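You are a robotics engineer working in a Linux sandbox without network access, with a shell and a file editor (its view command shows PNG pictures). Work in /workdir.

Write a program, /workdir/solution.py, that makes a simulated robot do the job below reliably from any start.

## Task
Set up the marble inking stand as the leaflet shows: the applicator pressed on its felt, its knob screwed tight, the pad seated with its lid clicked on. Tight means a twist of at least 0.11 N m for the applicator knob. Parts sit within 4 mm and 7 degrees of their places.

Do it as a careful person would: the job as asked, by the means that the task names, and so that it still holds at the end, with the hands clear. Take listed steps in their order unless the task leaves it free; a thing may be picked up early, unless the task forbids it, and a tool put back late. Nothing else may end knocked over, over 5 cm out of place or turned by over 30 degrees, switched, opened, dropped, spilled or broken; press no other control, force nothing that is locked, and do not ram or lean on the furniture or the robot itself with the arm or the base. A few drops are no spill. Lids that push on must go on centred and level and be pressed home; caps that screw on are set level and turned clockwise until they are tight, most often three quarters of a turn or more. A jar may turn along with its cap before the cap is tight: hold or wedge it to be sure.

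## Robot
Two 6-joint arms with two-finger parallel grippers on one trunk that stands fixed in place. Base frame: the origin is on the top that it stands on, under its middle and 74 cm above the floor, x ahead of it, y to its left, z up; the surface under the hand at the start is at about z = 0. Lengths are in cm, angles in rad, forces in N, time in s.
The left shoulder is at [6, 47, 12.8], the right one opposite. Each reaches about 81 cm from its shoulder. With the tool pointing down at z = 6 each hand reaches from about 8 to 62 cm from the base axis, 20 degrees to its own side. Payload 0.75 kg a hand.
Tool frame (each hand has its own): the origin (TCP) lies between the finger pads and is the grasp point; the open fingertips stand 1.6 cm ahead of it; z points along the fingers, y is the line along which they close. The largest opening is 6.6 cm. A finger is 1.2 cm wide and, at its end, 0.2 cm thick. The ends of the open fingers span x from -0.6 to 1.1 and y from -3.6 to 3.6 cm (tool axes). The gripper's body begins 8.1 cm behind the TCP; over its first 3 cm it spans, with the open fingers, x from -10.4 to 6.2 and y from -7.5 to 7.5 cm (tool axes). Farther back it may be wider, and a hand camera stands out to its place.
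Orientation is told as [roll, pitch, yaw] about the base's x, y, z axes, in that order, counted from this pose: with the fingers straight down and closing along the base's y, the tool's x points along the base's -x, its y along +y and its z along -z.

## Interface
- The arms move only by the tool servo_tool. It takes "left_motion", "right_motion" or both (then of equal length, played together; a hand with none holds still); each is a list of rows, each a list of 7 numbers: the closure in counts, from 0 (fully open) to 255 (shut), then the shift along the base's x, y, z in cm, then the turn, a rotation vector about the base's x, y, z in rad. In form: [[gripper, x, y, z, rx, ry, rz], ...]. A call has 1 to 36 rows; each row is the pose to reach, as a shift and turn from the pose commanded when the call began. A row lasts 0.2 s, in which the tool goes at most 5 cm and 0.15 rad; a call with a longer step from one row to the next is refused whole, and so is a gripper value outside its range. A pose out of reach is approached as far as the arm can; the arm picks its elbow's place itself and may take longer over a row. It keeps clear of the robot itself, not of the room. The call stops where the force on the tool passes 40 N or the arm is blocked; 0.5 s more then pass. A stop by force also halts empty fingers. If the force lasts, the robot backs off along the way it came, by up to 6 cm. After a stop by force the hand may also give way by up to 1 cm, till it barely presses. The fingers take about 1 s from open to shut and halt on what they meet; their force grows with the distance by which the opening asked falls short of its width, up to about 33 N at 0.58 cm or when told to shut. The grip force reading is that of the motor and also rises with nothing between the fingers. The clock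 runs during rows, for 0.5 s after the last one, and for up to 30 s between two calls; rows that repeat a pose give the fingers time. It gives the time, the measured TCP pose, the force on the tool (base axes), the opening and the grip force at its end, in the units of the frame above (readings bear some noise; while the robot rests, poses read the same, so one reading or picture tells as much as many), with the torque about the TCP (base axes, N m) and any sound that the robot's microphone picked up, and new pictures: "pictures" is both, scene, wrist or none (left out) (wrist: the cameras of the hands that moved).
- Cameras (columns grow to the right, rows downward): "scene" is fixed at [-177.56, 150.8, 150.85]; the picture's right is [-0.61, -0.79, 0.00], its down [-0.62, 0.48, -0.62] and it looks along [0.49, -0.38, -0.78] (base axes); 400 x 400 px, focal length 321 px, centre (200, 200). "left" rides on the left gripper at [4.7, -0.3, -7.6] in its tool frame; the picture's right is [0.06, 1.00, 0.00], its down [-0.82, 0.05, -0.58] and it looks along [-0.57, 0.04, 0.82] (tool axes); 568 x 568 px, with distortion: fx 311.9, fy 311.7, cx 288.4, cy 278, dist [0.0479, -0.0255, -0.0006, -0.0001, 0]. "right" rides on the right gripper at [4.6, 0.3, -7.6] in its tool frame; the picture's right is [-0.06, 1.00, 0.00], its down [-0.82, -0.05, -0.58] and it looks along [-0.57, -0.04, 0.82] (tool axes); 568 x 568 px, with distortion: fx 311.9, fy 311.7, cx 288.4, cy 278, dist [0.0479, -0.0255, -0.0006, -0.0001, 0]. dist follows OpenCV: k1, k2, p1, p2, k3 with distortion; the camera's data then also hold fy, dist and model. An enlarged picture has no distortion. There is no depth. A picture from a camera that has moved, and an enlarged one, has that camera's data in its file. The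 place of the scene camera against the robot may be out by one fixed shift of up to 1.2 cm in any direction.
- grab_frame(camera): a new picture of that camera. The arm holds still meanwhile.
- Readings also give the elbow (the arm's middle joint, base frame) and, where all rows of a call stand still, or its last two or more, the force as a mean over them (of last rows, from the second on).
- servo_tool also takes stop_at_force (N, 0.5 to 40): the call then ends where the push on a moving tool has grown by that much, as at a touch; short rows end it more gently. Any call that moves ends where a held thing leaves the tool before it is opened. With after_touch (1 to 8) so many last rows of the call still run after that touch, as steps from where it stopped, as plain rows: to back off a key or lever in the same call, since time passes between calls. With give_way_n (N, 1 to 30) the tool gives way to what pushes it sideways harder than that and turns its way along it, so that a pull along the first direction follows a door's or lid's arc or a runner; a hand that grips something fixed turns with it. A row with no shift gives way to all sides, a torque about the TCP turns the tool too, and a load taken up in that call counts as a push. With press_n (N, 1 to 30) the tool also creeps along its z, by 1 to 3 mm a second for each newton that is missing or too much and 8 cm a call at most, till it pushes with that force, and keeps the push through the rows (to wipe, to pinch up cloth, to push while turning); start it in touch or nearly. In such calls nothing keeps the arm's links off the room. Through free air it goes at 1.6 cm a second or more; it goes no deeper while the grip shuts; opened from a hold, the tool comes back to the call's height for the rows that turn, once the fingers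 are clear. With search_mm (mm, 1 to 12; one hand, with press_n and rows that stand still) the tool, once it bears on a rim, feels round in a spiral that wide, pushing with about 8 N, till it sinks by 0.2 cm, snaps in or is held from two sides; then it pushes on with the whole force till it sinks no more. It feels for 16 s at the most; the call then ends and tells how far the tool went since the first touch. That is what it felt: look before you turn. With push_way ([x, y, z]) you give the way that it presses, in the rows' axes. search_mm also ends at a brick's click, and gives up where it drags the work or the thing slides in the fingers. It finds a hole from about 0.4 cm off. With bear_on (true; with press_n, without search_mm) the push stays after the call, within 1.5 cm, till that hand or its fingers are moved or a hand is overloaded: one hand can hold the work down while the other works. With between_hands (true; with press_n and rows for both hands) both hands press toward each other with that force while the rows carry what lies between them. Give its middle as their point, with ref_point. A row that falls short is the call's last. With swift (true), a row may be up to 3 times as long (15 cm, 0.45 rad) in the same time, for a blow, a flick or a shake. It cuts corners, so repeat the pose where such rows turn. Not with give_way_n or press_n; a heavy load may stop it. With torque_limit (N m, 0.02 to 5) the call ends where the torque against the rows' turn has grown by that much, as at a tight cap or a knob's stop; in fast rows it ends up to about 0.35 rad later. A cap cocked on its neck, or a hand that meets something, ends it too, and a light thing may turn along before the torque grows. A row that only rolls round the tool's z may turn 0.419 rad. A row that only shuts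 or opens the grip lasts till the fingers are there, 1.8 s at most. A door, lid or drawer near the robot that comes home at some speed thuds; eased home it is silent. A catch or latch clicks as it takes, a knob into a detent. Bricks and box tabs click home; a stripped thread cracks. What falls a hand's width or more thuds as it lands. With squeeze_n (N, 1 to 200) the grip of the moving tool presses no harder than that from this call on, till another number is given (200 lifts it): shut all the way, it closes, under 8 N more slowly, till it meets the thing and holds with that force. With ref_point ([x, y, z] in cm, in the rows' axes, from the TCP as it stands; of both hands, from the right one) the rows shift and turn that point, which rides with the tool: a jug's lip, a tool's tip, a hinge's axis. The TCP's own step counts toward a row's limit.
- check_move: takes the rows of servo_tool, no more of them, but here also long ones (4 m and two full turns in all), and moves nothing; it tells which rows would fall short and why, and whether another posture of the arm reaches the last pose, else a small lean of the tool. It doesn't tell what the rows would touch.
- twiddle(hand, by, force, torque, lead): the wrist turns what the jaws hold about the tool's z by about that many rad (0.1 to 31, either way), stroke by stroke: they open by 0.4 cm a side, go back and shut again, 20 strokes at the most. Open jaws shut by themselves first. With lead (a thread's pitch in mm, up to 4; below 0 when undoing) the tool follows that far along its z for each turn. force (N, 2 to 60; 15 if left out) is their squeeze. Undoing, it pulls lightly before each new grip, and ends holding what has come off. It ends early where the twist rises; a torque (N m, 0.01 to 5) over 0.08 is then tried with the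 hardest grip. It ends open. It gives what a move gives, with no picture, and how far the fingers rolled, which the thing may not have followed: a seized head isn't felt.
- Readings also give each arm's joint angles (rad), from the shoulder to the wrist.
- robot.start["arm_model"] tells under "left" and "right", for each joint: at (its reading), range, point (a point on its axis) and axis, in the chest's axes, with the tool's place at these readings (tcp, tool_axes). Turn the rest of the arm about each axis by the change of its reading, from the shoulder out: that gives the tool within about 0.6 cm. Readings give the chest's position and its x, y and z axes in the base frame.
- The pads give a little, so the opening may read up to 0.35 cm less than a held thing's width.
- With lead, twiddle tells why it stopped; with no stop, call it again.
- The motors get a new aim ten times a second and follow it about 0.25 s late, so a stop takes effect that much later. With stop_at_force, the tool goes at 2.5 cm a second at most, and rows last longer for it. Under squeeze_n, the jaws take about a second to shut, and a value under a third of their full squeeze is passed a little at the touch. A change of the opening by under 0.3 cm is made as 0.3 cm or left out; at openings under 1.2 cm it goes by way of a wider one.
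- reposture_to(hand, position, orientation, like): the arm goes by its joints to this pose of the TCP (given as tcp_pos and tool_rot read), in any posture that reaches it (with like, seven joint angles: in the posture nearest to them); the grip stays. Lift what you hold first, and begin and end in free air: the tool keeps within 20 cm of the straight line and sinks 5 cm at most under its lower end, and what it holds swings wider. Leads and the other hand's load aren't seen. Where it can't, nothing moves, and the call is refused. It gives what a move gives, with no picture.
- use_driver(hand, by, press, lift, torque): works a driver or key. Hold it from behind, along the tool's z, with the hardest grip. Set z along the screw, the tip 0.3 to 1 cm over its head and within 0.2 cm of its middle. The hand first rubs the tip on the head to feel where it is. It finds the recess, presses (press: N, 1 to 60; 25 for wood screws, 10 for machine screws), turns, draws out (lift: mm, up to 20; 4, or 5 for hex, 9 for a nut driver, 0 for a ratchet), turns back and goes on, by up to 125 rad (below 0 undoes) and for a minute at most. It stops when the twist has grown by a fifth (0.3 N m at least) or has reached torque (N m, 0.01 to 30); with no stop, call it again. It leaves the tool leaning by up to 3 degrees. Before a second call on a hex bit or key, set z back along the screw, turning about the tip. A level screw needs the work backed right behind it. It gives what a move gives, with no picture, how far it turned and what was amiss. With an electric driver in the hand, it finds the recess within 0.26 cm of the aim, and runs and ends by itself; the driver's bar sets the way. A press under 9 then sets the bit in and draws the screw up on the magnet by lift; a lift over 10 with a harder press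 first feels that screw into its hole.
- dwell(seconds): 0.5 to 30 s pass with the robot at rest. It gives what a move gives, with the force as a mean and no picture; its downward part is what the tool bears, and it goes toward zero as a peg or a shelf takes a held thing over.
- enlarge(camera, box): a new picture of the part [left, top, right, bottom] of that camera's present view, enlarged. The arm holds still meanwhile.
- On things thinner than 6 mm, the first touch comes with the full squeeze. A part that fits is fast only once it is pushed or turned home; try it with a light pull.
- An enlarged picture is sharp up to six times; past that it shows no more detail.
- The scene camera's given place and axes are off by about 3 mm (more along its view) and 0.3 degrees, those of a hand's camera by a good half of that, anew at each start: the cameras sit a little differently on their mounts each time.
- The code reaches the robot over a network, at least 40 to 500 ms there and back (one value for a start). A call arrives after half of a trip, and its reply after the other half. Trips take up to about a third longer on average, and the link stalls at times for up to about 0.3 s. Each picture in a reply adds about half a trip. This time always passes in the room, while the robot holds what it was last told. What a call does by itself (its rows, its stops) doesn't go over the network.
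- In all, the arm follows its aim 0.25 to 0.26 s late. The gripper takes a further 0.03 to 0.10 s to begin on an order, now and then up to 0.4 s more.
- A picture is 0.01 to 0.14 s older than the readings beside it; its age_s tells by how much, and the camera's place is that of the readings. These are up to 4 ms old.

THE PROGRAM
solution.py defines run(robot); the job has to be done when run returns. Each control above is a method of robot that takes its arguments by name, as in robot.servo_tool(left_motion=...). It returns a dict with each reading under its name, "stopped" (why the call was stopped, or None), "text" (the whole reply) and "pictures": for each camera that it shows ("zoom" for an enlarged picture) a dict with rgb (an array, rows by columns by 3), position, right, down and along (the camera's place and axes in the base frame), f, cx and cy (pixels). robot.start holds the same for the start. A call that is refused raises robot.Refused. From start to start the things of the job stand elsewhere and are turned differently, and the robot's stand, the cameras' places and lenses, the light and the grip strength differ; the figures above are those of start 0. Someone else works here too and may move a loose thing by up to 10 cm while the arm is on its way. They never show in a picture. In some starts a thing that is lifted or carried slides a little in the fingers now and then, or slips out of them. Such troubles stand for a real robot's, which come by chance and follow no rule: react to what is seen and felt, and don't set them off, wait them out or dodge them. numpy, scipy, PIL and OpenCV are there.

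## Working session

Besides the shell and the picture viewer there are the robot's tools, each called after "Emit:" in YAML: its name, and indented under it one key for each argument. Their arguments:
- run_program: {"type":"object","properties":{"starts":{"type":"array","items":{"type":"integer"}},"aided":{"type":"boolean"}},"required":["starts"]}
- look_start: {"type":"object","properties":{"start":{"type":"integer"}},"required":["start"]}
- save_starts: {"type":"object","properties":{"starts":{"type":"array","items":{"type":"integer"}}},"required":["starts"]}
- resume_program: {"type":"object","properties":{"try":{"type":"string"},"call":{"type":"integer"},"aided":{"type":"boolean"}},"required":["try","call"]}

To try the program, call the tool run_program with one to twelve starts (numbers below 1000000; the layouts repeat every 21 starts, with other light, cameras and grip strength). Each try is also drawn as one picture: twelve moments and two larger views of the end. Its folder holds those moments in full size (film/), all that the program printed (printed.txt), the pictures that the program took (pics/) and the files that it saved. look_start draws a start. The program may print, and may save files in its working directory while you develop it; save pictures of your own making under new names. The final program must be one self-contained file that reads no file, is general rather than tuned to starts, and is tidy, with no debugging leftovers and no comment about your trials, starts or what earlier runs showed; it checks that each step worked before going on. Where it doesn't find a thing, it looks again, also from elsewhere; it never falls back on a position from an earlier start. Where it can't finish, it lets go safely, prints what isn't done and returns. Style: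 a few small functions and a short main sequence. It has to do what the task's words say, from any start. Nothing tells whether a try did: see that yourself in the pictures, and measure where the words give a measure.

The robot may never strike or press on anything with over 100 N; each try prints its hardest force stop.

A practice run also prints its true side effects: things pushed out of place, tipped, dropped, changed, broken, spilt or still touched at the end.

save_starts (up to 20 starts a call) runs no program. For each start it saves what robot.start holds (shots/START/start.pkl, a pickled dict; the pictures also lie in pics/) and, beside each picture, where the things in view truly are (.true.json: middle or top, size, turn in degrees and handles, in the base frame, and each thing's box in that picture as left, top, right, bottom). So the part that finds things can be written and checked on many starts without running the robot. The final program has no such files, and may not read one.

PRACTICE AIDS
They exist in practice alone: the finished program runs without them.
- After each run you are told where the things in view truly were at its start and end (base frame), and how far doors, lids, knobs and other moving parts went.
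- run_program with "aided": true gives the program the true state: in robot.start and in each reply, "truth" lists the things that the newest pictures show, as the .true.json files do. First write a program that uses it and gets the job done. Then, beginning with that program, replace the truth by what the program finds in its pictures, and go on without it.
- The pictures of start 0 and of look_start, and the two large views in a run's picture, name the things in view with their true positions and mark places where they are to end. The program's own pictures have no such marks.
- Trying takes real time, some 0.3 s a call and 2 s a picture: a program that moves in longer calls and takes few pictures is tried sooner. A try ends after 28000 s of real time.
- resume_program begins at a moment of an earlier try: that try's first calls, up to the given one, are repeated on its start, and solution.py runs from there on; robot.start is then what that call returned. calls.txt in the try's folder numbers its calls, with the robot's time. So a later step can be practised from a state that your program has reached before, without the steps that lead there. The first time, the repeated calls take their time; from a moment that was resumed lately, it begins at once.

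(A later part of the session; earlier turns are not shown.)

```bash
cd /workdir; cat src/40_arm.py src/50_find.py
```

```text
# ---------------------------------------------------------------- the arms

LEFT, RIGHT = 1, -1
UPPER_ARM, FOREARM, WRIST, CRANK, STRETCH = 30.59, 30.0, 20.0, 0.1974, 59.8
JOINT_RANGE = np.array([[-3.05, -1.815, 0.035, -3.05, 0.15, -3.05], [3.05, 1.22, 3.107, 3.05, 2.2, 3.05]])

# Balls (x, y, z, radius in the tool frame) that cover the hand and its open fingers.
HAND_BODY = np.array([[-8, 0, -12.5, 3.2], [4.7, 0, -7.8, 1.9], [0, 6, -9.5, 2.2], [0, -6, -9.5, 2.2],
                      [0, 0, -15, 4.5], [0, 0, -22, 4.5]])
FINGERS = np.array([[x, side * y, z, radius] for side in (-1, 1)
                    for x, y, z, radius in [(0.4, 2.6, 0.3, 0.8), (0.2, 3.3, -1.8, 1.5), (0, 3.9, -4.5, 2.3)]])
HAND = np.vstack([HAND_BODY, FINGERS])
FINGERTIP, WIDEST = shift(0.42, 0, 1.58), 6.6
CLEAR_HEIGHT, SWOOP, TOUCH = 13.5, 4.5, 5


def shoulder(side):
    return np.array([6.0, 47.0 * side, 12.8])


def tool_pose(side, joints):
    """Forward kinematics; joints are swing, shoulder, elbow, and the wrist's roll, bend and roll."""
    swing, lift, elbow, roll, bend, spin = joints
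    return (shift(*shoulder(side)) @ turn(z=swing) @ turn(y=lift + CRANK) @ shift(z=UPPER_ARM) @ turn(y=elbow - CRANK)
            @ shift(z=FOREARM) @ turn(z=roll) @ turn(y=bend) @ turn(z=spin) @ shift(z=WRIST))


def joints_for(side, pose):
    x, y, z = place(pose, [0, 0, -WRIST]) - shoulder(side)
    span = np.clip(math.hypot(x, y, z), 5, STRETCH)
    slope, swing = math.atan2(math.hypot(x, y), z), math.atan2(y, x)
    upper = slope - math.acos((UPPER_ARM ** 2 + span ** 2 - FOREARM ** 2) / (2 * UPPER_ARM * span))
    fore = slope + math.acos((FOREARM ** 2 + span ** 2 - UPPER_ARM ** 2) / (2 * FOREARM * span))
    wrist = Rotation.from_matrix(between(turn(z=swing) @ turn(y=fore), pose)[:3, :3]).as_euler("ZYZ")
    return np.array([swing, upper - CRANK, fore - upper + CRANK, *wrist])


def within_reach(side, pose):
    return tool_pose(side, np.clip(joints_for(side, pose), *JOINT_RANGE))


def clearance(side, pose):
    """Room to spare in cm from the joints' ends, the table, the robot's trunk and shoulder, and the room's sides."""
    joints = joints_for(side, pose)
    centres, radii = place(pose, HAND[:, :3]), HAND[:, 3]
    elbow_y = shoulder(side)[1] + UPPER_ARM * math.sin(joints[1] + CRANK) * math.sin(joints[0])
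    spare = [15 * min((joints - JOINT_RANGE[0]).min(), (JOINT_RANGE[1] - joints).min()), 6 * (joints[4] - 0.15),
             STRETCH + 0.7 - np.linalg.norm(place(pose, [0, 0, -WRIST]) - shoulder(side)),
             56 - abs(elbow_y), 58 - (abs(centres[:, 1]) + radii).max(), (centres[:, 2] - radii)[:len(HAND_BODY)].min() - 0.7]
    for x, y, top, radius in [(0, 0, 9, 5), (0, 0, 200, 3), (6, 47 * side, 8.3, 11.7), (6, 47 * side, 24, 5.5)]:
        sideways, above = np.hypot(centres[:, 0] - x, centres[:, 1] - y) - radius, centres[:, 2] - top
        outside = np.hypot(np.maximum(sideways, 0), np.maximum(above, 0))
        spare.append((outside + np.minimum(np.maximum(sideways, above), 0) - radii).min())
    return min(spare)


def gap_to(shape, pose, tool):
    """Distance from the hand and its fingers to the box round a thing."""
    centres, points = place(between(pose, tool), HAND[:, :3]), shape.points
    return (np.linalg.norm(centres - np.clip(centres, points.min(axis=0), points.max(axis=0)), axis=1) - HAND[:, 3]).min()


def joint_path(side, start, end):
    a, b = joints_for(side, start), joints_for(side, end)
    count = math.ceil(max(np.abs(b - a).sum() / 0.13, np.abs(b - a)[:3].sum() / 0.07, 1))
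    return [tool_pose(side, joints) for joints in np.linspace(a, b, count + 1)[1:]]


def straight_path(start, end, step):
    move = end[:3, 3] - start[:3, 3]
    twist = as_step(between(start, end))[3:]
    count = math.ceil(max(np.linalg.norm(move) / step, np.linalg.norm(twist) / 0.12, 1))
    return [shift(*move * part) @ start @ turn(*twist * part) for part in np.linspace(0, 1, count + 1)[1:]]


class Trouble(Exception):
    """A step went wrong and has to be tried again."""


class Lost(Trouble):
    """A thing is not where it was last seen."""


class Hand:
    """One arm with its gripper and camera. Its poses are those that the arm reads, good only near each other."""

    def __init__(self, robot, side):
        self.robot, self.side, self.name = robot, side, "left" if side == LEFT else "right"
        self.reading, self.closure, self.sounds = robot.start, 0, ""
        self.aim, self.rest = self.pose, shift(24, 30 * side, 22) @ DOWN
        self.mount = self.nominal_mount = between(self.pose, camera_pose(robot.start["pictures"][self.name]))
        self.table = self.stand = self.load = self.grasp = self.held = self.pinched = None

    @property
    def pose(self):
        pose = shift(*self.reading[self.name + "_tcp_pos"])
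        pose[:3, :3] = Rotation.from_euler("xyz", self.reading[self.name + "_tool_rot"]).as_matrix()
        return pose @ DOWN

    @property
    def width(self):
        return self.reading[self.name + "_gripper_width"]

    @property
    def push(self):
        return self.reading[self.name + "_wrist_force"][2]

    @property
    def twist(self):
        return -self.pose[:3, 2] @ self.reading[self.name + "_moment"]

    def motion(self, poses):
        return {self.name + "_motion": [[self.closure, *(pose[:3, 3] - self.aim[:3, 3]).round(4).tolist(),
                                         *as_step(pose @ np.linalg.inv(self.aim))[3:].round(5).tolist()] for pose in poses]}

    def reaches(self, pose):
        return "fall short" not in self.robot.check_move(**self.motion([pose]))["text"]

    def follow(self, poses, **options):
        """Command the poses row by row. A stop is trouble, unless it was asked for by a torque limit."""
        if min(clearance(self.side, pose) for pose in poses) < min(-1.5, clearance(self.side, self.aim)) - 1:
            raise Trouble(f"the {self.name} arm has no room there")
        for first in range(0, len(poses), 36):
            goal = self.command(poses[first:first + 36], **options)
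            if self.reading["stopped"] and "torque_limit" in options:
                return
            if self.reading["stopped"]:
                raise Trouble(f"the {self.name} arm was stopped: {self.reading['stopped']}")
            if len(straight_path(self.aim, goal, 2.5)) > 1:
                self.command(straight_path(self.aim, self.rest, 1.5)[:3])
                raise Trouble(f"the {self.name} arm fell short")

    def command(self, poses, **options):
        rows = [within_reach(self.side, pose) for pose in poses]
        self.reading = self.robot.servo_tool(**self.motion(rows), pictures="none", **options)
        self.sounds += str(self.reading.get("heard") or "")
        self.aim = self.pose if self.reading["stopped"] or "out of reach" in self.reading["text"] else rows[-1]
        return rows[-1]

    def move(self, *poses, step=1.5):
        self.follow([row for a, b in zip((self.aim, *poses), poses) for row in straight_path(a, b, step)] + [poses[-1]])

    def travel(self, pose, height=CLEAR_HEIGHT):
        """Swing to a pose at a safe height, by way of the rest pose if the direct way is tight."""
        start, end = (shift(z=max(0, height - tool[2, 3])) @ tool for tool in (self.aim, pose))
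        rest = joints_for(self.side, self.rest)[:5]
        detour = [start, *(tool_pose(self.side, [*rest, joints_for(self.side, tool)[5]]) for tool in (start, end)), end]
        ways = [[row for a, b in zip(stops, stops[1:]) for row in joint_path(self.side, a, b)]
                for stops in ([start, end], detour)]
        way = max(ways, key=lambda rows: min(1, *(clearance(self.side, row) for row in rows)))
        self.follow(straight_path(self.aim, start, 2) + [shift(z=max(0, height - row[2, 3])) @ row for row in way]
                    + straight_path(end, pose, 2) + [pose])

    def swoop(self, pose, back=UP):
        """Come to a pose from well back, so that the joints' friction holds them the same way each time.

        Most of what the tool then misses by is taken off later commands, unless it has touched something.
        """
        start = shift(*SWOOP * back) @ pose
        self.follow(straight_path(self.aim, start, 1.5) + [start] + straight_path(start, pose, 0.6) + [pose])
        if self.push < TOUCH:
            self.aim = self.aim @ offset(0.7 * as_step(between(self.aim, self.pose)))

    def ease_off(self, push=TOUCH - 1):
        """Take back the command until the tool leans on things with no more than that push."""
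        for _ in range(14):
            if self.push > push:
                self.move(shift(z=0.25) @ self.aim)
                self.aim = self.pose

    def grip(self, width, **options):
        self.closure = round(255 * (1 - min(width / WIDEST, 1)))
        self.follow([self.aim] * 3, **options)

    def pinch(self, width, squeeze=200):
        """Shut the fingers on something of a known width."""
        self.pinched = width
        self.grip(0, squeeze_n=squeeze)
        if not self.holds:
            raise Lost("the fingers missed")

    @property
    def holds(self):
        return self.closure == 255 and abs(self.width - self.pinched) < 0.55

    def release(self, push=TOUCH - 1):
        self.ease_off(push)
        self.load = None
        self.grip(self.width + 1.5, squeeze_n=200)
        self.move(self.aim @ shift(z=-7), step=1.0)
        self.grip(WIDEST)

    def look(self):
        shot = self.robot.grab_frame(camera=self.name)["pictures"][self.name]
        tool = camera_pose(shot) @ np.linalg.inv(self.nominal_mount)
        return Picture(shot, tool, tool @ self.mount, self.width, self.table)

    def calibrate(self):
        """Learn the table's colour, and from the open fingers where the camera really sits."""
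        picture = self.look()
        picture.hidden = picture.border
        fingers = Shape("fingers", DARK, (), [finger(self.width, side) for side in (-1, 1)])
        seen = fit(picture, fingers, picture.tool, (0.2, 0.2, 0.2, 0.002, 0.002, 0.002))
        self.mount, self.table = between(seen.pose, picture.camera), picture.table


# ---------------------------------------------------------------- finding things

SURVEY_VIEWS, SURVEY_HEIGHT = [(27, 25), (10, 25)], 32


class Bench:
    """The two hands, where each thing was last seen, and the parts that sit on the stand (in its frame)."""

    def __init__(self, robot):
        self.hands = [Hand(robot, LEFT), Hand(robot, RIGHT)]
        self.known, self.seated, self.view = {}, {}, None
        self.troubles, self.random = 0, np.random.default_rng(0)

    def on_stand(self, stand):
        return [(shape, stand @ pose) for shape, pose in self.seated.items() if shape is not FELT]

    def rank(self, options, merit):
        """The options, best first; after trouble near-best ones get a turn too, so that a retry differs."""
        return sorted(options, key=lambda option: -merit(option) - 0.3 * min(self.troubles, 3) * self.random.random())


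def high_view(hand, x, y):
    return shift(x, y * hand.side, SURVEY_HEIGHT) @ turn(y=0.2) @ DOWN


def survey(bench):
    """Look over the whole table with both hands and note roughly where the loose things lie."""
    pictures = []
    for hand in bench.hands:
        for x, y in SURVEY_VIEWS + min(bench.troubles, 1) * bench.random.uniform(-4, 3, (2, 2)):
            hand.travel(high_view(hand, x, y))
            if hand.table is None:
                hand.calibrate()
            pictures.append(hand.look())
        hand.travel(hand.rest)
    grid = level_grid((12, 0, 1.7), (28, 52))
    allowed = (np.hypot(grid[..., 0], grid[..., 1]) > 8) & (np.hypot(grid[..., 0] - 6, abs(grid[..., 1]) - 47) > 10.5)
    for shape in (STAND, LID, PAD, BLOCK, FELT, KNOB):
        if shape not in bench.seated:
            score, flat = max((spot(picture, shape, grid, allowed) for picture in pictures), key=lambda found: found[0])
            bench.known[shape] = shift(z=-1.5) @ flat
            allowed &= (abs(place(np.linalg.inv(flat), grid)[..., :2]) > np.array(shape.size[:2]) / 2 + 1.2).any(axis=-1)


def reach_ahead(tool):
    """How far the hand comes toward the foot of the leaflet, which leans away from the robot."""
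    return (place(tool, HAND_BODY[:, :3]) @ [1, 0, -0.4] + HAND_BODY[:, 3]).max()


def comfort(hand, *tools):
    """How well tool poses suit the arm: room to spare first, then a hand that stays near and little wrist roll."""
    room = min(clearance(hand.side, tool) for tool in tools)
    ahead = max(reach_ahead(tool) for tool in tools)
    return 2 * min(room, 2) - 0.5 * max(0, ahead - 28) - 0.1 * abs(joints_for(hand.side, tools[0])[5])


def suitability(bench, hand, tool):
    """Comfort at a working pose and on the way in, less a penalty for crowding the stand and the parts on it."""
    way = [tool, tool @ shift(z=-3.5), tool @ shift(z=-7)]
    gaps = [gap_to(shape, pose, near) - 0.7 for shape, pose in bench.on_stand(hand.stand) for near in way]
    return comfort(hand, *way) + 5 * min(0, gap_to(STAND, hand.stand, tool), *gaps)


def middle(shape, pose):
    return place(pose, [0, 0, KNOB_MIDDLE if shape is KNOB else 0])


def doubt(shape, cm):
    """The spread of a pose that is known to about so many cm."""
    return np.array([1, 1, 1, 0.2, 0.2, 1e-3 if shape is KNOB else 0.15]) * cm


def look_over(bench, hand, point, headings, height):
    views = [shift(*point[:2], 1) @ turn(z=angle) @ turn(roll, pitch) @ DOWN @ shift(1.5, 0, -height)
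             for angle, pitch, roll in product(headings, (0, 0.3, -0.3), (0, 0.3, -0.3))]
    hand.travel(bench.rank(views, lambda view: comfort(hand, view) - 3 * lean(view @ DOWN))[0])
    return hand.look()


def study_stand(bench, hand):
    """Find the stand from right above it, as this hand reads it."""
    pose = bench.known[STAND]
    for _ in range(3):
        picture = bench.view = look_over(bench, hand, pose[:3, 3], heading(pose) + np.array([0.5, -0.5]) * math.pi, 14)
        found = best_fit(find(picture, STAND, pose[:3, 3], 12)).pose
        guesses = [guess for guess in (pose, found, found @ HALF_TURN) if guess[:3, 0] @ pose[:3, 0] > 0 or not bench.seated]
        seen = best_fit(fit(picture, STAND, guess, (0.5, 0.5, 0.5, 0.05, 0.05, 0.05), bench.on_stand(guess))
                        for guess in guesses)
        if seen.support < 0.7:
            break
        pose = hand.stand = bench.known[STAND] = seen.pose
        if np.linalg.norm(between(picture.tool, pose)[:2, 3] - [-1.5, 0]) < 3:
            return
    raise Lost("the stand is not to be seen")


def track_stand(bench, hand, picture, cm=0.3, also_behind=()):
    """Renew the stand's pose from a picture that shows part of it."""
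    behind = bench.on_stand(hand.stand) + list(also_behind)
    spread = np.array([1, 1, 1, 0.04, 0.04, 0.06]) * cm
    seen = best_fit([refit(picture, STAND, hand.stand, spread, behind), fit(picture, STAND, hand.stand, spread / 4, behind)])
    if seen.support < 0.6:
        raise Trouble("the stand is not where it was")
    hand.stand = bench.known[STAND] = seen.pose


def over_stand(hand, shape, pose):
    return (abs(middle(shape, between(hand.stand, pose))[:2]) < np.array(STAND.size[:2]) / 2 - 1).all()


def plausible(hand, picture, shape, seen):
    """Whether a fitted part has its own looks and does not sink into the stand or the table."""
    pose = seen.pose
    if shape is FELT and seen.support < 0.8:    # any white strip gives three of its sides
        return False
    if shape is KNOB and abs(pose[2, 2]) > 0.8 and not right_end_up(picture, pose):
        return False
    floor = POCKET_FLOOR - 0.7 if over_stand(hand, shape, pose) and shape.tone != WOOD else -3
    return place(between(hand.stand, pose), shape.points)[:, 2].min() > floor and fills(picture, shape, pose)


def past_shadow(picture, seen):
    """The pad's shadow can pass for its edge, so that it seems too near; its outline then takes in some table."""

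    def merit(option):
        colours = picture.inside(place(option.pose, PAD.points))
        table = (colours + 0.3 * picture.table) @ [1, 0, -1] > 0
        return option.support - table.sum() / (table.size + 1)

    farther = shift(*0.1 * (seen.pose - picture.camera)[:3, 3]) @ seen.pose
    return max(seen, fit(picture, PAD, farther, doubt(PAD, 0.25)), key=merit)


def locate(bench, hand, shape):
    """Find a part from right above it: where it was last seen, round about there, or else on the stand."""
    pose, elsewhere = bench.known[shape], [hand.stand]
    pockets = place(hand.stand, [[SMALL_POCKET, 0, 0], [LARGE_POCKET, 0, 0]])
    for _ in range(5):
        point, seen = middle(shape, pose), Fit(pose)
        headings = np.arange(8) * math.pi / 4 if shape is KNOB else heading(pose) + np.array([0, math.pi])
        picture = look_over(bench, hand, point, headings, 12)
        for reach, avoid in ((4, ()), (13, pockets), (13, ())):
            if seen.support < 0.75:
                fits = find(picture, shape, point, reach, avoid)
                seen = best_fit([seen] + [found for found in fits if plausible(hand, picture, shape, found)])
        if seen.support > 0.55:
            pose = bench.known[shape] = seen.pose
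            if seen.shown > 0.85 and np.linalg.norm((middle(shape, pose) - point)[:2]) < 2.5:
                return pose
        elif elsewhere:
            pose = elsewhere.pop()
        else:
            break
    raise Lost(f"the {shape.name} is not to be found")
```

```bash
cd /workdir; cat src/60_handle.py src/80_job.py
```

```text
# ---------------------------------------------------------------- taking

@dataclass
class Handling:
    """How a part is held and put in; lengths in cm."""
    seat: np.ndarray    # its place in the stand's frame
    tips: float         # height of the fingertips over its underside
    rim: float          # height over the seat at which it can first catch on something
    play: float         # how closely it has to be lined up
    sunk: float         # height over the seat below which it counts as in
    asides: list        # steps (tool axes) that show it against a plain background over its seat
    squeeze: float = 200
    press: float = 0    # the push, in N, up to which it is pressed home
    parting: float = 4  # the push under which it is let go; kept up over the felt, which a tug would peel off


HANDLING = {
    FELT: Handling(shift(SMALL_POCKET, 0, POCKET_FLOOR), -0.1, 0.65, 0.08, 0.25, [], squeeze=10),
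    BLOCK: Handling(shift(SMALL_POCKET, 0, POCKET_FLOOR + 0.3), 0.8, 0.4, 0.055, 0.25, [(0.8, 0)], press=16, parting=10),
    KNOB: Handling(shift(SMALL_POCKET, 0, POCKET_FLOOR + 0.3 + BLOCK_TOP), 1.65, 0.3, 0.06, 0.16, [(0, 5), (0, -5)],
                   press=8, parting=14),
    PAD: Handling(shift(LARGE_POCKET, 0, POCKET_FLOOR), 0.85, 0.65, 0.055, 0.25, [(1.0, 0)]),
    LID: Handling(shift(LARGE_POCKET, 0, POCKET_FLOOR + PAD_SHOULDER), 0.45, 0.65, 0.06, 0.7, [(1.2, 0)], press=28),
}


def flat_grasps(shape):
    """Tool poses in a flat part's frame.

    The felt may also be taken near an end, or by its ends; a block under its knob so that the camera sees past that.
    """
    spots = [(0, -0.4)] + (shape is FELT) * [(0, 1.8), (0, -1.8), (0.5, 0), (0.5, 1), (0.5, -1)]
    pitches = (-0.15, -0.3, -0.45) if shape.veils else (0, 0.15, -0.15, 0.3, -0.3, 0.45, -0.45)
    return [turn(z=(across + flip) * math.pi) @ shift(along, 0, HANDLING[shape].tips) @ turn(y=pitch) @ DOWN
            @ np.linalg.inv(FINGERTIP) for (across, along), flip, pitch in product(spots, (0, 1), pitches)]


def width_of(shape, grasp):
    return np.ptp(shape.points @ grasp[:3, 1])


def grasp_merit(bench, hand, shape, pose, grasp):
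    """A good grasp suits the arm, is upright and central, and keeps both fingertips high."""
    tool, width = pose @ grasp, width_of(shape, grasp)
    tips = place(tool @ FINGERTIP, [[0, side * (width / 2 + 0.6), 0] for side in (-1, 1)])
    return (suitability(bench, hand, tool) + 0.5 * min(0, clearance(hand.side, tool @ shift(z=-7 - SWOOP)))
            - 3 * lean(tool @ DOWN) + 4 * tips[:, 2].min() - 0.4 * (width + np.linalg.norm((grasp @ FINGERTIP)[:2, 3])))


def seize(bench, hand, shape, pose, grasps, later_merit=lambda grasp: 0):
    """Close in on a part while watching it, and grip it."""
    for grasp in bench.rank(grasps, lambda option: grasp_merit(bench, hand, shape, pose, option) + later_merit(option))[:6]:
        hand.travel(pose @ grasp @ shift(z=-7 - SWOOP))
        if hand.reaches(pose @ grasp):
            break
    for back, cm in ((7, 0.7), (3.5, 0.4), (0.7, 0.2), (0.7, 0.2), (0.7, 0.2)):
        if back == 3.5:
            hand.grip(width_of(shape, grasp) + 2)
        hand.swoop(pose @ grasp @ shift(z=-back), -(pose @ grasp)[:3, 2])
        picture = hand.look()
        seen = refit(picture, shape, pose, doubt(shape, cm))
        if shape is PAD:
            seen = past_shadow(picture, seen)
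        if seen.support < (0.45 if fills(picture, shape, seen.pose) else 0.8):
            raise Trouble(f"the {shape.name} has moved")
        pose = bench.known[shape] = seen.pose
        miss = between(pose @ grasp, picture.tool)[:3, 3]
        if back < 1 and abs(miss[:2]).max() < 0.15:
            break
    hand.move(hand.aim @ shift(z=-miss[2]), step=0.3)
    hand.ease_off()
    hand.pinch(width_of(shape, grasp), HANDLING[shape].squeeze)
    hand.load, hand.grasp, hand.held = shape, grasp, between(hand.pose, pose)


def lift(hand):
    hand.move(shift(z=4) @ hand.aim)
    check_hold(hand, 0.3)


def check_hold(hand, cm):
    """See how the part now sits in the fingers: they keep it centred and square, but it can slide and pitch."""
    shape, picture = hand.load, hand.look()
    guess = picture.tool @ offset(as_step(hand.held @ hand.grasp) * [1, 0, 1, 0, 1, 0]) @ np.linalg.inv(hand.grasp)
    across = abs(hand.grasp[:3, 1])
    freedom = np.r_[1 - 0.8 * across, 0.3 + 0.7 * across]
    seen = fit(picture, shape, guess, doubt(shape, cm) * freedom)
    if seen.support < 0.65:
        seen = best_fit([seen, fit(picture, shape, guess, doubt(shape, 0.8) * freedom)])
    if seen.support < 0.45 or not hand.holds:
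        raise Trouble(f"the {shape.name} has slipped in the fingers")
    hand.held = between(picture.tool, seen.pose)


# ---------------------------------------------------------------- placing

HOVER, BOARD_TOP, HEADROOM = 0.25, 0.8, 3.0
DETOURS = [np.zeros(2)] + [far * turn(z=k * math.pi / 4)[:2, 0] for far in (5, 10) for k in range(8)]


def tool_at(hand, goal):
    """The tool pose that brings the held part to a pose in the stand's frame."""
    return hand.stand @ goal @ np.linalg.inv(hand.held)


def obstacles(bench, hand):
    """Upright cylinders (x, y, top, radius) round the boards and the things on the table."""
    loose = [(shape, shift(z=BOARD_TOP) @ pose) for shape, pose in bench.known.items()
             if shape not in (STAND, hand.load, *bench.seated)]
    clouds = [place(pose, shape.points) for shape, pose in [(STAND, hand.stand), *bench.on_stand(hand.stand), *loose]]
    return np.array([[0, 0, BOARD_TOP, 100]] + [
        [*cloud.mean(axis=0)[:2], cloud[:, 2].max(), np.linalg.norm((cloud - cloud.mean(axis=0))[:, :2], axis=1).max()]
        for cloud in clouds])


def skim(hand, way, things):
    """The way at the least heights at which the hand and its load clear the things, rising in good time."""
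    balls = np.vstack([HAND, np.pad(place(hand.held, hand.load.points[::7]), ((0, 0), (0, 1)))])
    centres, spots = np.array([place(tool, balls[:, :3]) for tool in way])[:, :, None], np.array(way)[:, :3, 3]
    near = np.linalg.norm(centres[..., :2] - things[:, :2], axis=-1) < balls[:, 3:] + things[:, 3] + 1.5
    rises = np.where(near, things[:, 2] + HEADROOM + balls[:, 3:] - centres[..., 2], -np.inf).max(axis=(1, 2))
    heights = (spots[:, 2] + rises - cdist(spots[:, :2], spots[:, :2])).max(axis=1)
    return [shift(z=height - tool[2, 3]) @ tool for height, tool in zip(heights, way)]


def carry(bench, hand, end):
    """Carry the held part low, round other things rather than over them, so that a slip does no harm."""
    direct, things = [hand.aim, *joint_path(hand.side, hand.aim, end)], obstacles(bench, hand)
    bulges = np.sin(np.linspace(0, math.pi, len(direct)))
    ways = [(skim(hand, [shift(*bulge * detour) @ tool for bulge, tool in zip(bulges, direct)], things), detour)
            for detour in DETOURS]
    way, _ = max(ways, key=lambda option: comfort(hand, *option[0][::2]) - np.array(option[0])[:, 2, 3].mean()
                 - 0.08 * np.linalg.norm(option[1]))
    hand.move(*way, end, step=2.5)


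def miss_of(bench, hand, goal, cm=0.3):
    """Look at the stand and tell by how much the held part misses a pose in its frame."""
    picture = hand.look()
    track_stand(bench, hand, picture, cm, [(hand.load, picture.tool @ hand.held)])
    return as_step(between(hand.stand @ goal, picture.tool @ hand.held))


def hover_height(hand):
    """How high over its seat the held part, and the fingertips beside it, are just clear of the rim."""
    tips = place(between(hand.held, FINGERTIP), list(product((-0.5, 0.5), (-2, 2), [0])))
    return HANDLING[hand.load].rim + HOVER - min(0, tips[:, 2].min())


def line_up(bench, hand, seat, slack):
    """Let the held part hover just over its seat; tells whether it is closely enough in line to go in."""
    shape, how = hand.load, HANDLING[hand.load]
    above = shift(z=SWOOP + 1) @ tool_at(hand, seat)
    if how.asides:
        hand.move(above, max((above @ shift(*step) for step in how.asides), key=lambda tool: comfort(hand, tool)))
        check_hold(hand, 0.2)
    for attempt, extra in enumerate((1.5, 0, 0, 0, 0, 0)):
        hover = shift(z=hover_height(hand) + extra) @ seat
        hand.swoop(tool_at(hand, hover), hand.stand[:3, 2])
        miss = miss_of(bench, hand, hover, 0.5 if extra else 0.3)
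        sideways = abs(miss[:2]) + (shape is not KNOB) * abs(miss[5]) * np.array(shape.size[1::-1]) / 2
        if not extra and sideways.max() < how.play + slack + 0.005 * attempt and abs(miss[2]) < HOVER:
            return True
    return False


def insert(bench, hand, seat):
    """Lower the held part into its seat.

    The felt is let drop the last bit. The knob is never lifted for another go: it may bring the block up with it.
    """
    carry(bench, hand, shift(z=SWOOP + 1) @ tool_at(hand, seat))
    slack = 0
    for _ in range(6):
        if not line_up(bench, hand, seat, slack):
            slack += 0.02
        elif hand.load is FELT:
            return
        else:
            hand.move(shift(*-(hover_height(hand) + 0.2) * hand.stand[:3, 2]) @ hand.aim, step=0.4)
            if hand.load is KNOB or miss_of(bench, hand, seat)[2] < HANDLING[hand.load].sunk:
                return
    raise Trouble(f"the {hand.load.name} would not go in")


def press(bench, hand, shape):
    """Press a part home in small steps: the lid until it clicks, the others until the push is reached."""
    for _ in range(20):
        enough = hand.push > HANDLING[shape].press
        hand.follow([shift(z=0 if enough else -0.15) @ hand.aim] * 4)
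        clicked = any(sound in either.sounds for either in bench.hands for sound in ("snap", "click"))
        if clicked if shape is LID else enough:
            return
    raise Trouble(f"the {shape.name} did not go home")


def seats(shape):
    return [HANDLING[shape].seat @ flip for flip in (np.eye(4), HALF_TURN)]


def seat_taken(bench, hand, picture, shape):
    """The seat in which the picture shows a flat part to sit, or None if it matches better lying on the rim."""
    cover = [(KNOB, hand.stand @ bench.seated.get(KNOB, HANDLING[KNOB].seat))] * (shape is not FELT)
    nudges = [shift(), shift(0.7, 0, 0.3), shift(-0.7, 0, 0.3), shift(0, 0.7, 0.3), shift(0, -0.7, 0.3)]
    seat, seen = max(((seat, fit(picture, shape, hand.stand @ nudge @ seat, doubt(shape, 0.3), cover))
                      for seat, nudge in product(seats(shape)[:2 if shape is LID else 1], nudges)),
                     key=lambda option: option[1].support)
    miss = as_step(between(hand.stand @ seat, seen.pose))
    square = np.linalg.norm(miss[:2]) < 0.3 and -0.8 < miss[2] < 0.5 and np.linalg.norm(miss[3:]) < 0.11
    return seat if square and seen.support > 0.6 and fills(picture, shape, seen.pose) else None


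def inspect(bench, hand, shape):
    """See that a flat part sits in its seat now that the hand has let go."""
    picture, seat = hand.look(), HANDLING[shape].seat
    bench.known[shape] = hand.stand @ seat
    track_stand(bench, hand, picture, also_behind=[(shape, hand.stand @ seat)] * (shape is not FELT))
    if seat_taken(bench, hand, picture, shape) is None:
        raise Trouble(f"the {shape.name} does not sit in its place")
    bench.seated[shape] = seat


def put_in(bench, hand, shape):
    """Take a flat part and put it in its seat, with the camera over the stand's near end."""

    def seat_merit(seat, grasp):
        return suitability(bench, hand, hand.stand @ seat @ grasp) + np.sign(seat[0, 3]) * (seat @ grasp)[0, 0]

    seize(bench, hand, shape, locate(bench, hand, shape), flat_grasps(shape),
          lambda grasp: max(seat_merit(seat, grasp) for seat in seats(shape)))
    lift(hand)
    insert(bench, hand, max(seats(shape), key=lambda seat: seat_merit(seat, np.linalg.inv(hand.held))))


def square_up(bench, hand, quarter_turns):
    """Push a felt that hangs on the rim into its pocket, with the fingertips sliding on the stand's top."""
    top = shift(SMALL_POCKET, 0, STAND_TOP)
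    grasps = [turn(z=(flip + quarter_turns / 2) * math.pi) @ turn(y=pitch) @ DOWN @ np.linalg.inv(FINGERTIP)
              for flip, pitch in product((0, 1), (0, 0.2, -0.2, 0.4, -0.4))]
    grasp = max(grasps, key=lambda option: grasp_merit(bench, hand, FELT, hand.stand @ top, option))
    hand.travel(shift(z=3 + SWOOP) @ hand.stand @ top @ grasp)
    for height, cm in ((3, 1), (0.7, 0.5), (0.7, 0.3)):
        hand.swoop(shift(z=height) @ hand.stand @ top @ grasp)
        track_stand(bench, hand, hand.look(), cm, [(STRAY_FELT, hand.stand @ top)])
    hand.move(shift(z=-0.6) @ hand.aim, step=0.3)
    hand.follow([hand.aim] * 10, press_n=2)
    hand.grip(width_of(FELT, grasp) - 0.1)
    hand.release()


def fit_felt(bench, hand, shape):
    """Drop the felt into its pocket, or square it up if it already lies over that."""
    if bench.troubles % 4 and fills(bench.view, shape, hand.stand @ HANDLING[shape].seat):
        for quarter_turns in (1, 0):
            square_up(bench, hand, quarter_turns)
    else:
        put_in(bench, hand, shape)
        hand.release()
    inspect(bench, hand, shape)


def fit_flat(bench, hand, shape):
    """Put the block, the pad or the lid in, unless it already sits there, and press it home."""
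    bench.seated.pop(shape, None)
    last_seen_there = bench.troubles and over_stand(hand, shape, bench.known[shape])
    seat = seat_taken(bench, hand, bench.view, shape) if last_seen_there else None
    if seat is None:
        put_in(bench, hand, shape)
    else:
        seize(bench, hand, shape, hand.stand @ seat, flat_grasps(shape))
    if HANDLING[shape].press:
        press(bench, hand, shape)
    hand.release(HANDLING[shape].parting)
    inspect(bench, hand, shape)


# ---------------------------------------------------------------- the job

STEPS = [(FELT, fit_felt, "the felt laid in the small pocket"),
         (KNOB, stand_knob_up, "the knob stood up ready"),
         (BLOCK, fit_flat, "the applicator pressed on its felt"),
         (KNOB, fit_knob, "the knob screwed tight"),
         (PAD, fit_flat, "the pad seated in the large pocket"),
         (LID, fit_flat, "the lid clicked on")]
ATTEMPTS = 8


def let_go(bench, hand):
    """After trouble: put back what the hand still holds, or note where it was lost, and draw the hand back."""
    hand.ease_off()
    if hand.load and hand.holds:
        tool = bench.known[hand.load] @ np.linalg.inv(hand.held)
        carry(bench, hand, shift(z=SWOOP + 2) @ tool)
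        for height in (3, 2, 1, 0.2):
            if hand.push < 2 * TOUCH:
                hand.move(shift(z=height) @ tool)
    elif hand.load:
        bench.known[hand.load] = shift(*hand.pose[:2, 3], 1) @ turn(z=heading(hand.pose))
    hand.release()


def nearer_first(bench, shape):
    """The hands, the one first that has to stretch less for a part and its seat; the knob's seat counts more."""
    points = np.array([bench.known[shape][:2, 3], (bench.known[STAND] @ HANDLING[shape].seat)[:2, 3]])
    extra = [0, 4 * (shape is KNOB)]
    return sorted(bench.hands, key=lambda hand: max(np.linalg.norm(points - shoulder(hand.side)[:2], axis=1) + extra))


def persist(robot, bench, shape, step):
    """Do one step with the nearer hand, trying again after trouble; tells whether it got done."""
    lost = not bench.known
    for bench.troubles in range(ATTEMPTS):
        try:
            for hand in bench.hands:
                if hand.closure:
                    let_go(bench, hand)
            if lost:
                survey(bench)
            hand, other = nearer_first(bench, shape)
            if not np.allclose(other.aim, other.rest, atol=0.01):
                other.travel(other.rest)
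            if hand.stand is None or bench.troubles:
                study_stand(bench, hand)
            step(bench, hand, shape)
            return True
        except (Trouble, robot.Refused) as trouble:
            print(f"{shape.name}: {trouble}")
            lost = isinstance(trouble, Lost) or not bench.known
    return False


def run(robot):
    bench, undone = Bench(robot), list(STEPS)
    while undone and persist(robot, bench, *undone[0][:2]):
        undone.pop(0)
    for hand in bench.hands:
        with suppress(Trouble, robot.Refused):
            if hand.closure:
                let_go(bench, hand)
        with suppress(Trouble, robot.Refused):
            if hand.closure:
                hand.release()
            hand.travel(high_view(hand, *SURVEY_VIEWS[-1]))
    print("Not done: " + ", ".join(text for *_, text in undone) if undone else "The inking stand is set up.")
```

```bash
cd /workdir; cat src/70_knob.py; cat dev/build.py; cat dev/hooks.py
```

```text
# ---------------------------------------------------------------- the knob

SPINS = [turn(z=angle) for angle in np.arange(24) * math.pi / 12]
THREAD, PITCH = 0.65, 0.1
TIGHT, ROLL_FRICTION = 0.16, 0.04
END_GRASPS = [shift(z=KNOB_TOP / 2) @ turn(z=pitch) @ turn(y=-math.pi / 2) @ turn(z=flip * math.pi) @ DOWN
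              @ shift(z=0.4) @ np.linalg.inv(FINGERTIP) for pitch in (0, 0.25, -0.25, 0.5, -0.5) for flip in (0.5, -0.5)]


def side_grasps(slants, flips=(0,)):
    """Tool poses on the side of the knob's head; the tool leans toward the knob's top by a slant."""
    return [shift(z=KNOB_HEAD + min(slant, 0) / 4) @ turn(z=roll) @ turn(y=slant - math.pi / 2) @ turn(z=flip) @ DOWN
            @ shift(z=0.75 - abs(roll)) @ np.linalg.inv(FINGERTIP)
            for slant, flip, roll in product(slants, flips, (0, 0.2, -0.2))]


def top_grasp(spin=0.0):
    return shift(z=HANDLING[KNOB].tips + FINGERTIP[2, 3]) @ turn(z=spin) @ DOWN


def set_down(bench, hand, goal):
    """Put the held knob down at a pose in the stand's frame."""
    carry(bench, hand, shift(z=SWOOP + 1.5) @ tool_at(hand, goal) @ shift(z=-7))
    for back, cm in ((7, 0.8), (3, 0.4), (0, 0.3)):
        if back != 3:
            check_hold(hand, 0.2)
        hand.swoop(shift(z=1.2) @ tool_at(hand, goal) @ shift(z=-back))
        miss = miss_of(bench, hand, goal, cm)
    hand.move(shift(z=-(goal[:3, :3] @ miss[:3])[2] - 0.1) @ hand.aim, step=0.4)
    hand.release()
    bench.known[KNOB] = hand.stand @ goal


def turn_knob_up(bench, hand, pose):
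    """Stand the knob up in the empty large pocket; if it lies awkwardly or is on its head, first lay it there."""
    floor, steep = HANDLING[PAD].seat, side_grasps((0.7, 0.6, 0.8))

    def is_steep(grasp):
        return any(grasp is option for option in steep)

    def goals(grasp):
        return [floor @ spin @ (np.eye(4) if is_steep(grasp) else ON_ITS_SIDE) for spin in SPINS]

    def goal_merit(goal, grasp):
        next_grasp = 0 if is_steep(grasp) else suitability(bench, hand, hand.stand @ goal @ steep[0])
        return suitability(bench, hand, hand.stand @ goal @ grasp) + next_grasp

    if pose[2, 2] < -0.8:
        grasps = side_grasps((-0.8, -0.9), (0, math.pi))
        pose = hand.stand @ shift(*between(hand.stand, pose)[:3, 3]) @ DOWN
        grasp = bench.rank(grasps, lambda option: max(goal_merit(goal, option) for goal in goals(option))
                           + max(grasp_merit(bench, hand, KNOB, pose @ spin, option) for spin in SPINS))[0]
        spin = bench.rank(SPINS, lambda option: grasp_merit(bench, hand, KNOB, pose @ option, grasp))[0]
        seize(bench, hand, KNOB, pose @ spin, [grasp])
    else:
        grasps = steep + side_grasps((0, 0.2, 0.4, -0.2, -0.4), (0, math.pi)) + END_GRASPS
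        seize(bench, hand, KNOB, pose, grasps, lambda grasp: 4.5 * is_steep(grasp))
    lift(hand)
    set_down(bench, hand, bench.rank(goals(hand.grasp), lambda goal: goal_merit(goal, hand.grasp))[0])


def stand_knob_up(bench, hand, shape):
    """Leave the knob standing upright, and give its pose."""
    bench.seated.pop(shape, None)
    for turns_left in (3, 2, 1, 0):
        pose = locate(bench, hand, shape)
        if lean(pose) < 0.6:
            if over_stand(hand, shape, pose):
                bench.seated[shape] = between(hand.stand, pose)
            return pose
        if turns_left:
            turn_knob_up(bench, hand, pose)
    raise Trouble("the knob does not stand up")


def rolled(hand, tool, spin):
    """The tool pose with the wrist rolled to an angle."""
    return tool @ turn(z=spin - joints_for(hand.side, tool)[5])


def free_roll(hand):
    """First and last angle of the longest stretch over which the wrist has room to roll over the stud."""
    tool = hand.stand @ HANDLING[KNOB].seat @ top_grasp()
    spins = np.arange(-2.8, 2.85, 0.1)
    rooms = np.array([min(clearance(hand.side, rolled(hand, tool, spin)), 32 - reach_ahead(rolled(hand, tool, spin)))
                      for spin in spins])
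    free = groupby(zip(spins, rooms >= min(1, np.percentile(rooms, 70))), key=lambda pair: pair[1])
    stretch = max((list(group) for ok, group in free if ok), key=len)
    return stretch[0][0], stretch[-1][0]


def steady_twist(hand):
    readings = [hand.twist]
    for _ in range(4):
        hand.follow([hand.aim])
        readings.append(hand.twist)
    return np.mean(readings)


def tighten(hand, friction):
    """Turn on in small steps until the twist is well over what counts as tight; tells whether it got there."""
    for _ in range(24):
        twist = steady_twist(hand) - friction
        if twist > TIGHT:
            break
        hand.follow([hand.aim @ turn(z=0.04 if twist < TIGHT / 3 else 0.02)])
    return twist > 0.85 * TIGHT


def regrip(hand, pose, roll):
    """Take the knob on the stud anew: centred, and no lower than its head, or the fingers would prise the block up."""
    tool = rolled(hand, hand.stand @ pose @ shift(z=0.3) @ top_grasp(), roll)
    for _ in range(5):
        hand.swoop(tool, hand.stand[:3, 2])
        miss = between(tool, hand.pose)[:3, 3]
        if np.linalg.norm(miss[:2]) < 0.13 and abs(miss[2]) < 0.25:
            break
    hand.pinch(KNOB.size[1])


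def screw(bench, hand):
    """Turn the knob that stands on the stud, stroke by stroke, until it is tight."""
    seat, (first, last) = HANDLING[KNOB].seat, free_roll(hand)
    frictions, height = [ROLL_FRICTION], between(seat, bench.seated[KNOB])[2, 3]
    while height > -3 * PITCH:
        pose, stroke = shift(z=max(0, height)) @ seat, max(last - 0.6 - first, (last - first) / 2)
        if hand.holds:
            stroke = min(stroke, 2)
        else:
            hand.travel(shift(z=SWOOP) @ rolled(hand, hand.stand @ pose @ top_grasp(), first), 0)
            if len(frictions) == 1:
                track_stand(bench, hand, hand.look(), 0.8)
            regrip(hand, pose, first)
        bench.seated[KNOB] = pose
        hand.follow([shift(z=-0.04 * angle) @ hand.aim @ turn(z=angle)
                     for angle in np.linspace(0, stroke, math.ceil(stroke / 0.14) + 1)[1:]], torque_limit=0.1)
        friction = max(ROLL_FRICTION, np.median(frictions))
        if (hand.reading["stopped"] or hand.twist - friction > 0.08) and tighten(hand, friction):
            return
        frictions.append(hand.twist)
        height -= PITCH * stroke / (2 * math.pi)
        hand.grip(KNOB.size[1] + 1.7)
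    raise Trouble("the knob does not get tight")


def stud_is_bare(bench, hand):
    """Whether the steel stud shows on the seated block."""
    seat = HANDLING[KNOB].seat
    picture = look_over(bench, hand, (hand.stand @ seat)[:3, 3], np.arange(8) * math.pi / 4, 14)
    track_stand(bench, hand, picture)
    colours = picture.inside(place(hand.stand @ seat, turned((0.6, 0.2), (0.6, 1.05))))
    return not colours.size or np.percentile(colours @ STEEL, 90) > 0.2


def work_onto_stud(bench, hand, seat):
    """Twist the knob to and fro until it has sunk onto the stud, steering it back to the middle each time."""
    for _ in range(5):
        hand.move(hand.aim @ turn(z=0.6), shift(z=-0.1) @ hand.aim)
        miss = miss_of(bench, hand, seat)
        if miss[2] < HANDLING[KNOB].sunk:
            return
        hand.move(shift(*-(hand.stand @ seat)[:3, :2] @ miss[:2]) @ hand.aim)
    raise Trouble("the knob would not go onto the stud")


def put_knob_on(bench, hand):
    """Set the upright knob on the stud, with the wrist rolled back for the first stroke."""
    seat, pose = HANDLING[KNOB].seat, stand_knob_up(bench, hand, KNOB)
    bench.seated.pop(KNOB, None)
    upright = hand.stand @ shift(*between(hand.stand, pose)[:3, 3])
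    seize(bench, hand, KNOB, upright, [top_grasp(k * math.pi / 4) for k in range(8)])
    lift(hand)
    start = between(hand.stand, rolled(hand, tool_at(hand, seat), free_roll(hand)[0]) @ hand.held)
    on_thread = seat @ shift(z=THREAD) @ turn(z=heading(start))
    insert(bench, hand, on_thread)
    work_onto_stud(bench, hand, on_thread)
    hand.load = None


def fit_knob(bench, hand, shape):
    """Put the knob on the block and screw it tight; after trouble, first see what still sits where."""
    seat = HANDLING[shape].seat
    if bench.troubles and seat_taken(bench, hand, bench.view, BLOCK) is None:
        fit_flat(bench, hand, BLOCK_UNDER_KNOB)
    if not bench.troubles or stud_is_bare(bench, hand):
        put_knob_on(bench, hand)
    if shape not in bench.seated or not np.allclose(bench.seated[shape][:2], seat[:2]):
        bench.seated[shape] = seat @ shift(z=THREAD)
    bench.known[shape] = hand.stand @ seat
    screw(bench, hand)
    press(bench, hand, shape)
    hand.release(HANDLING[shape].parting)
    bench.seated[shape] = seat
    inspect(bench, hand, BLOCK)
"""build.py [final | dev | inject SALT part[:rows]... | path/to/experiment.py]"""
import sys, glob
mode = sys.argv[1] if len(sys.argv) > 1 else 'dev'
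text = ''.join(open(f).read() for f in sorted(glob.glob('/workdir/src/*.py')))
if mode.endswith('.py'): text += '\n\n' + open(mode).read()
if mode != 'final': text += open('/workdir/dev/hooks.py').read()
if mode == 'inject':
    tops = {a.split(':')[0]: int((a + ':70').split(':')[1]) for a in sys.argv[3:]}
    text += f'\nSALT, TOPS = {sys.argv[2]}, {tops}\n' + open('/workdir/dev/inject.py').read()
if mode == 'fault': text += f'\nFAULTS = {sys.argv[2:]}\n' + open('/workdir/dev/inject2.py').read()
compile(text, 'solution.py', 'exec')
open('/workdir/solution.py', 'w').write(text)


# ---------------------------------------------------------------- DEV HOOKS
import pickle, traceback, builtins, time
np.set_printoptions(precision=2, suppress=True, linewidth=200)
LOG, EVENTS, OUT, T0, WATCHDOG = [], [], open("out.txt", "w"), time.time(), 1500
def say(*a): builtins.print(f"[{len(LOG)}]", *a, file=OUT, flush=True)
def print(*a): say("PRINT", *a); builtins.print(f"[{len(LOG)}]", *[str(x)[:150] for x in a])
class Spy:
    def __init__(s, robot): s.robot, s.start, s.Refused, s.n = robot, robot.start, robot.Refused, 0; s.last_truth = []; s.t = s.slow = 0
    def __getattr__(s, name):
        def call(**kw):
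            if time.time() - T0 > WATCHDOG: raise KeyboardInterrupt("watchdog")
            t = time.time(); r = getattr(s.robot, name)(**kw); s.n += 1; wall = time.time() - t
            if wall > 15 and wall > 10 * (r.get("t", 0) - s.t): say("  SLOW", name, round(wall)); s.slow += 1
            s.t = r.get("t", s.t)
            if s.slow >= 3: raise KeyboardInterrupt("slow simulator")
            if "out of reach" in r.get("text", ""): say("  REACH", r["text"][r["text"].index("out of reach"):][50:150].split("\n")[0])
            if r.get('pictures') and 'truth' in r: s.last_truth = r['truth']
            LOG.append({"wall": wall, "call": name, "n": s.n, "args": kw, **{k: v for k, v in r.items() if k != "pictures"}})
            if r.get('heard') or r.get('stopped'): say("  HEARD", r.get('heard'), "STOP", r.get('stopped'))
            return r
        return call
def _truth(hand, shape):
    for t in hand.robot.last_truth:
        if shape.name == t["name"].split()[-1]: return t
def _rel(hand, shape):
    t, s = _truth(hand, shape), _truth(hand, STAND)
    if not t or not s: return None
    p = (turn(z=-math.radians(s['yaw']))[:3, :3] @ (np.array(t['centre']) - [*s['centre'][:2], 0]))
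    p[2] -= t['size'][2] / 2
    return np.r_[(p - HANDLING[shape].seat[:3, 3]) * 10, (t['yaw'] - s['yaw'] + 90) % 180 - 90, t['tilt']]
MM = np.array([10, 10, 10, 57.3, 57.3, 57.3])
def f1(a): return None if a is None else np.round(a, 1)
_look = Hand.look
def _spy_look(self):
    p = _look(self); p.n = self.robot.n
    LOG[-1].update(pic=dict(jpg=cv2.imencode('.jpg', p.rgb, [cv2.IMWRITE_JPEG_QUALITY, 97, cv2.IMWRITE_JPEG_SAMPLING_FACTOR, cv2.IMWRITE_JPEG_SAMPLING_FACTOR_444])[1], lens=p.lens, tool=p.tool, camera=p.camera, table=p.table, width=self.width), fits=[], side=self.name,
                   by=traceback.extract_stack(limit=3)[1].name, load=self.load and self.load.name, held=self.held)
    p.entry = LOG[-1]; self.last_picture = p
    return p
Hand.look = _spy_look
def _log_fit(fn, label):
    def wrapped(picture, shape, guess, spread, *a, **k):
        r = f = fn(picture, shape, guess, spread, *a, **k)
        if label == "find": f = best_fit(r)
        by = traceback.extract_stack(limit=2)[0].name
        if hasattr(picture, "entry") and shape.name != "fingers" and by not in ("refit", "find", "<listcomp>"):
            picture.entry["fits"].append((shape.name, guess, spread, f.pose, f.support, f.shown, by, [(s.name, p) for s, p in a[0]] if a and label != 'find' else []))
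            if by == "seize": say("   take", shape.name, "moved", f1(as_step(between(guess, f.pose)) * MM), f"su {f.support:.2f}/{f.shown:.2f}", "at", f1(between(picture.tool, f.pose)[:3, 3] * 10))
            if by == "locate": say("  locate", shape.name, spread, f1(middle(shape, f.pose)), "lean", round(math.degrees(lean(f.pose))), f"su {f.support:.2f}/{f.shown:.2f}", [(t['centre'], t['tilt']) for t in picture.entry.get('truth', []) if t['name'].split()[-1] == shape.name])
        return r
    return wrapped
fit, refit, find = _log_fit(fit, 'fit'), _log_fit(refit, 'refit'), _log_fit(find, 'find')
def _last(hand, name):
    return max((f for f in hand.last_picture.entry['fits'] if f[0] == name), key=lambda f: f[4] * f[5], default=None)
def _wrap(name):
    def deco(after):
        fn = globals()[name]
        def wrapped(*a, **k):
            r = None
            try:
                r = fn(*a, **k); return r
            finally:
                try: after(r, *a, **k)
                except Exception as e: say("hook", name, repr(e))
        globals()[name] = wrapped
    return deco
@_wrap('miss_of')
def _(r, bench, hand, goal, cm=0):
    s = _last(hand, 'stand'); shape = hand.load; by = traceback.extract_stack(limit=3)[0].name
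    est = as_step(between(hand.stand @ HANDLING[shape].seat, hand.last_picture.tool @ hand.held)) * MM
    tr = _rel(hand, shape)
    EVENTS.append(dict(kind=by, n=len(LOG), shape=shape.name, est=est, truth=tr, tool=between(hand.stand, hand.last_picture.tool), support=s[4]))
    say("  ", by, f1(None if r is None else r * MM), f"st {s[4]:.2f}/{s[5]:.2f}", "est", f1(est[:3]), "true", f1(tr), "Fz", hand.push)
@_wrap('check_hold')
def _(r, hand, cm):
    s = _last(hand, hand.load.name); d = as_step(between(s[1], s[3])) * MM
    if cm > 0.25 or abs(d[:3]).max() > 1 or abs(d[3:]).max() > 2 or s[4] < 0.7: say("   hold", hand.load.name, f1(d), f"su {s[4]:.2f}/{s[5]:.2f}", "w", hand.width, "tips", f1(between(hand.held, FINGERTIP)[:3, 3] * 10))
@_wrap('study_stand')
def _(r, bench, hand):
    s = _last(hand, 'stand'); say("stand", hand.name, hand.stand is not None and f1(as_step(hand.stand)), s and f"{s[4]:.2f}/{s[5]:.2f}")
@_wrap('seat_taken')
def _(r, bench, hand, picture, shape):
    s = max((f for f in picture.entry['fits'] if f[0] == shape.name), key=lambda f: f[4])
    est = as_step(between(hand.stand @ HANDLING[shape].seat, s[3])) * MM
    tr = _rel(hand, shape)
    EVENTS.append(dict(kind='inspect', n=len(LOG), shape=shape.name, est=est, truth=tr, tool=between(hand.stand, picture.tool), support=s[4]))
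    say("INSPECT", shape.name, r is not None, f1(est[:3]), "tilt", round(math.degrees(lean(between(hand.stand, s[3]))), 1), f"su {s[4]:.2f}/{s[5]:.2f}", "true", f1(tr))
@_wrap('press')
def _(r, bench, hand, shape):
    say("  press", shape.name, hand.reading[hand.name + "_wrist_force"], hand.sounds)
@_wrap('seize')
def _(r, bench, hand, shape, *a):
    say("  seize", shape.name, hand.name, "lean", round(math.degrees(lean(hand.pose @ DOWN))), "w", hand.width, "Fz", hand.push, hand.load and f1(between(hand.held, FINGERTIP)[:3, 3] * 10))
@_wrap('locate')
def _(r, bench, hand, shape):
    t = _truth(hand, shape)
    say("  LOCATED", shape.name, r is not None and (f1(middle(shape, r)), round(math.degrees(lean(r)))), t and (t['centre'], t['tilt']))
@_wrap('steady_twist')
def _(r, hand): say("   twist", round(r, 3), "q7", round(joints_for(hand.side, hand.pose)[5], 2))
@_wrap('survey')
def _(r, bench): say("survey", {s.name: f1(p[:2, 3]).tolist() for s, p in bench.known.items()})
_follow = Hand.follow
def _spy_follow(self, poses, **options):
    room = min(clearance(self.side, p) for p in poses)
    if room < 0.3: say("   ROOM", round(room, 1), traceback.extract_stack(limit=4)[0].name, traceback.extract_stack(limit=4)[1].name)
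    _follow(self, poses, **options)
    if 'torque_limit' in options: say("   stroke", len(poses), "Mz", round(self.twist, 2), "Fz", self.push, "w", self.width, "at", f1(between(self.stand @ HANDLING[KNOB].seat, self.pose)[:3, 3] * 10))
Hand.follow = _spy_follow
_run = run
def run(robot):
    t0 = time.time()
    try:
        _run(Spy(robot))
    except BaseException:
        say(traceback.format_exc()); builtins.print(traceback.format_exc().strip().split("\n")[-1][:200])
    finally:
        say("real time", round(time.time() - t0), "cpu", round(time.process_time()), "robot", LOG and next((e["t"] for e in LOG[::-1] if "t" in e), 0))
        pickle.dump(LOG, open("log.pkl", "wb")); pickle.dump(EVENTS, open("events.pkl", "wb"))
```

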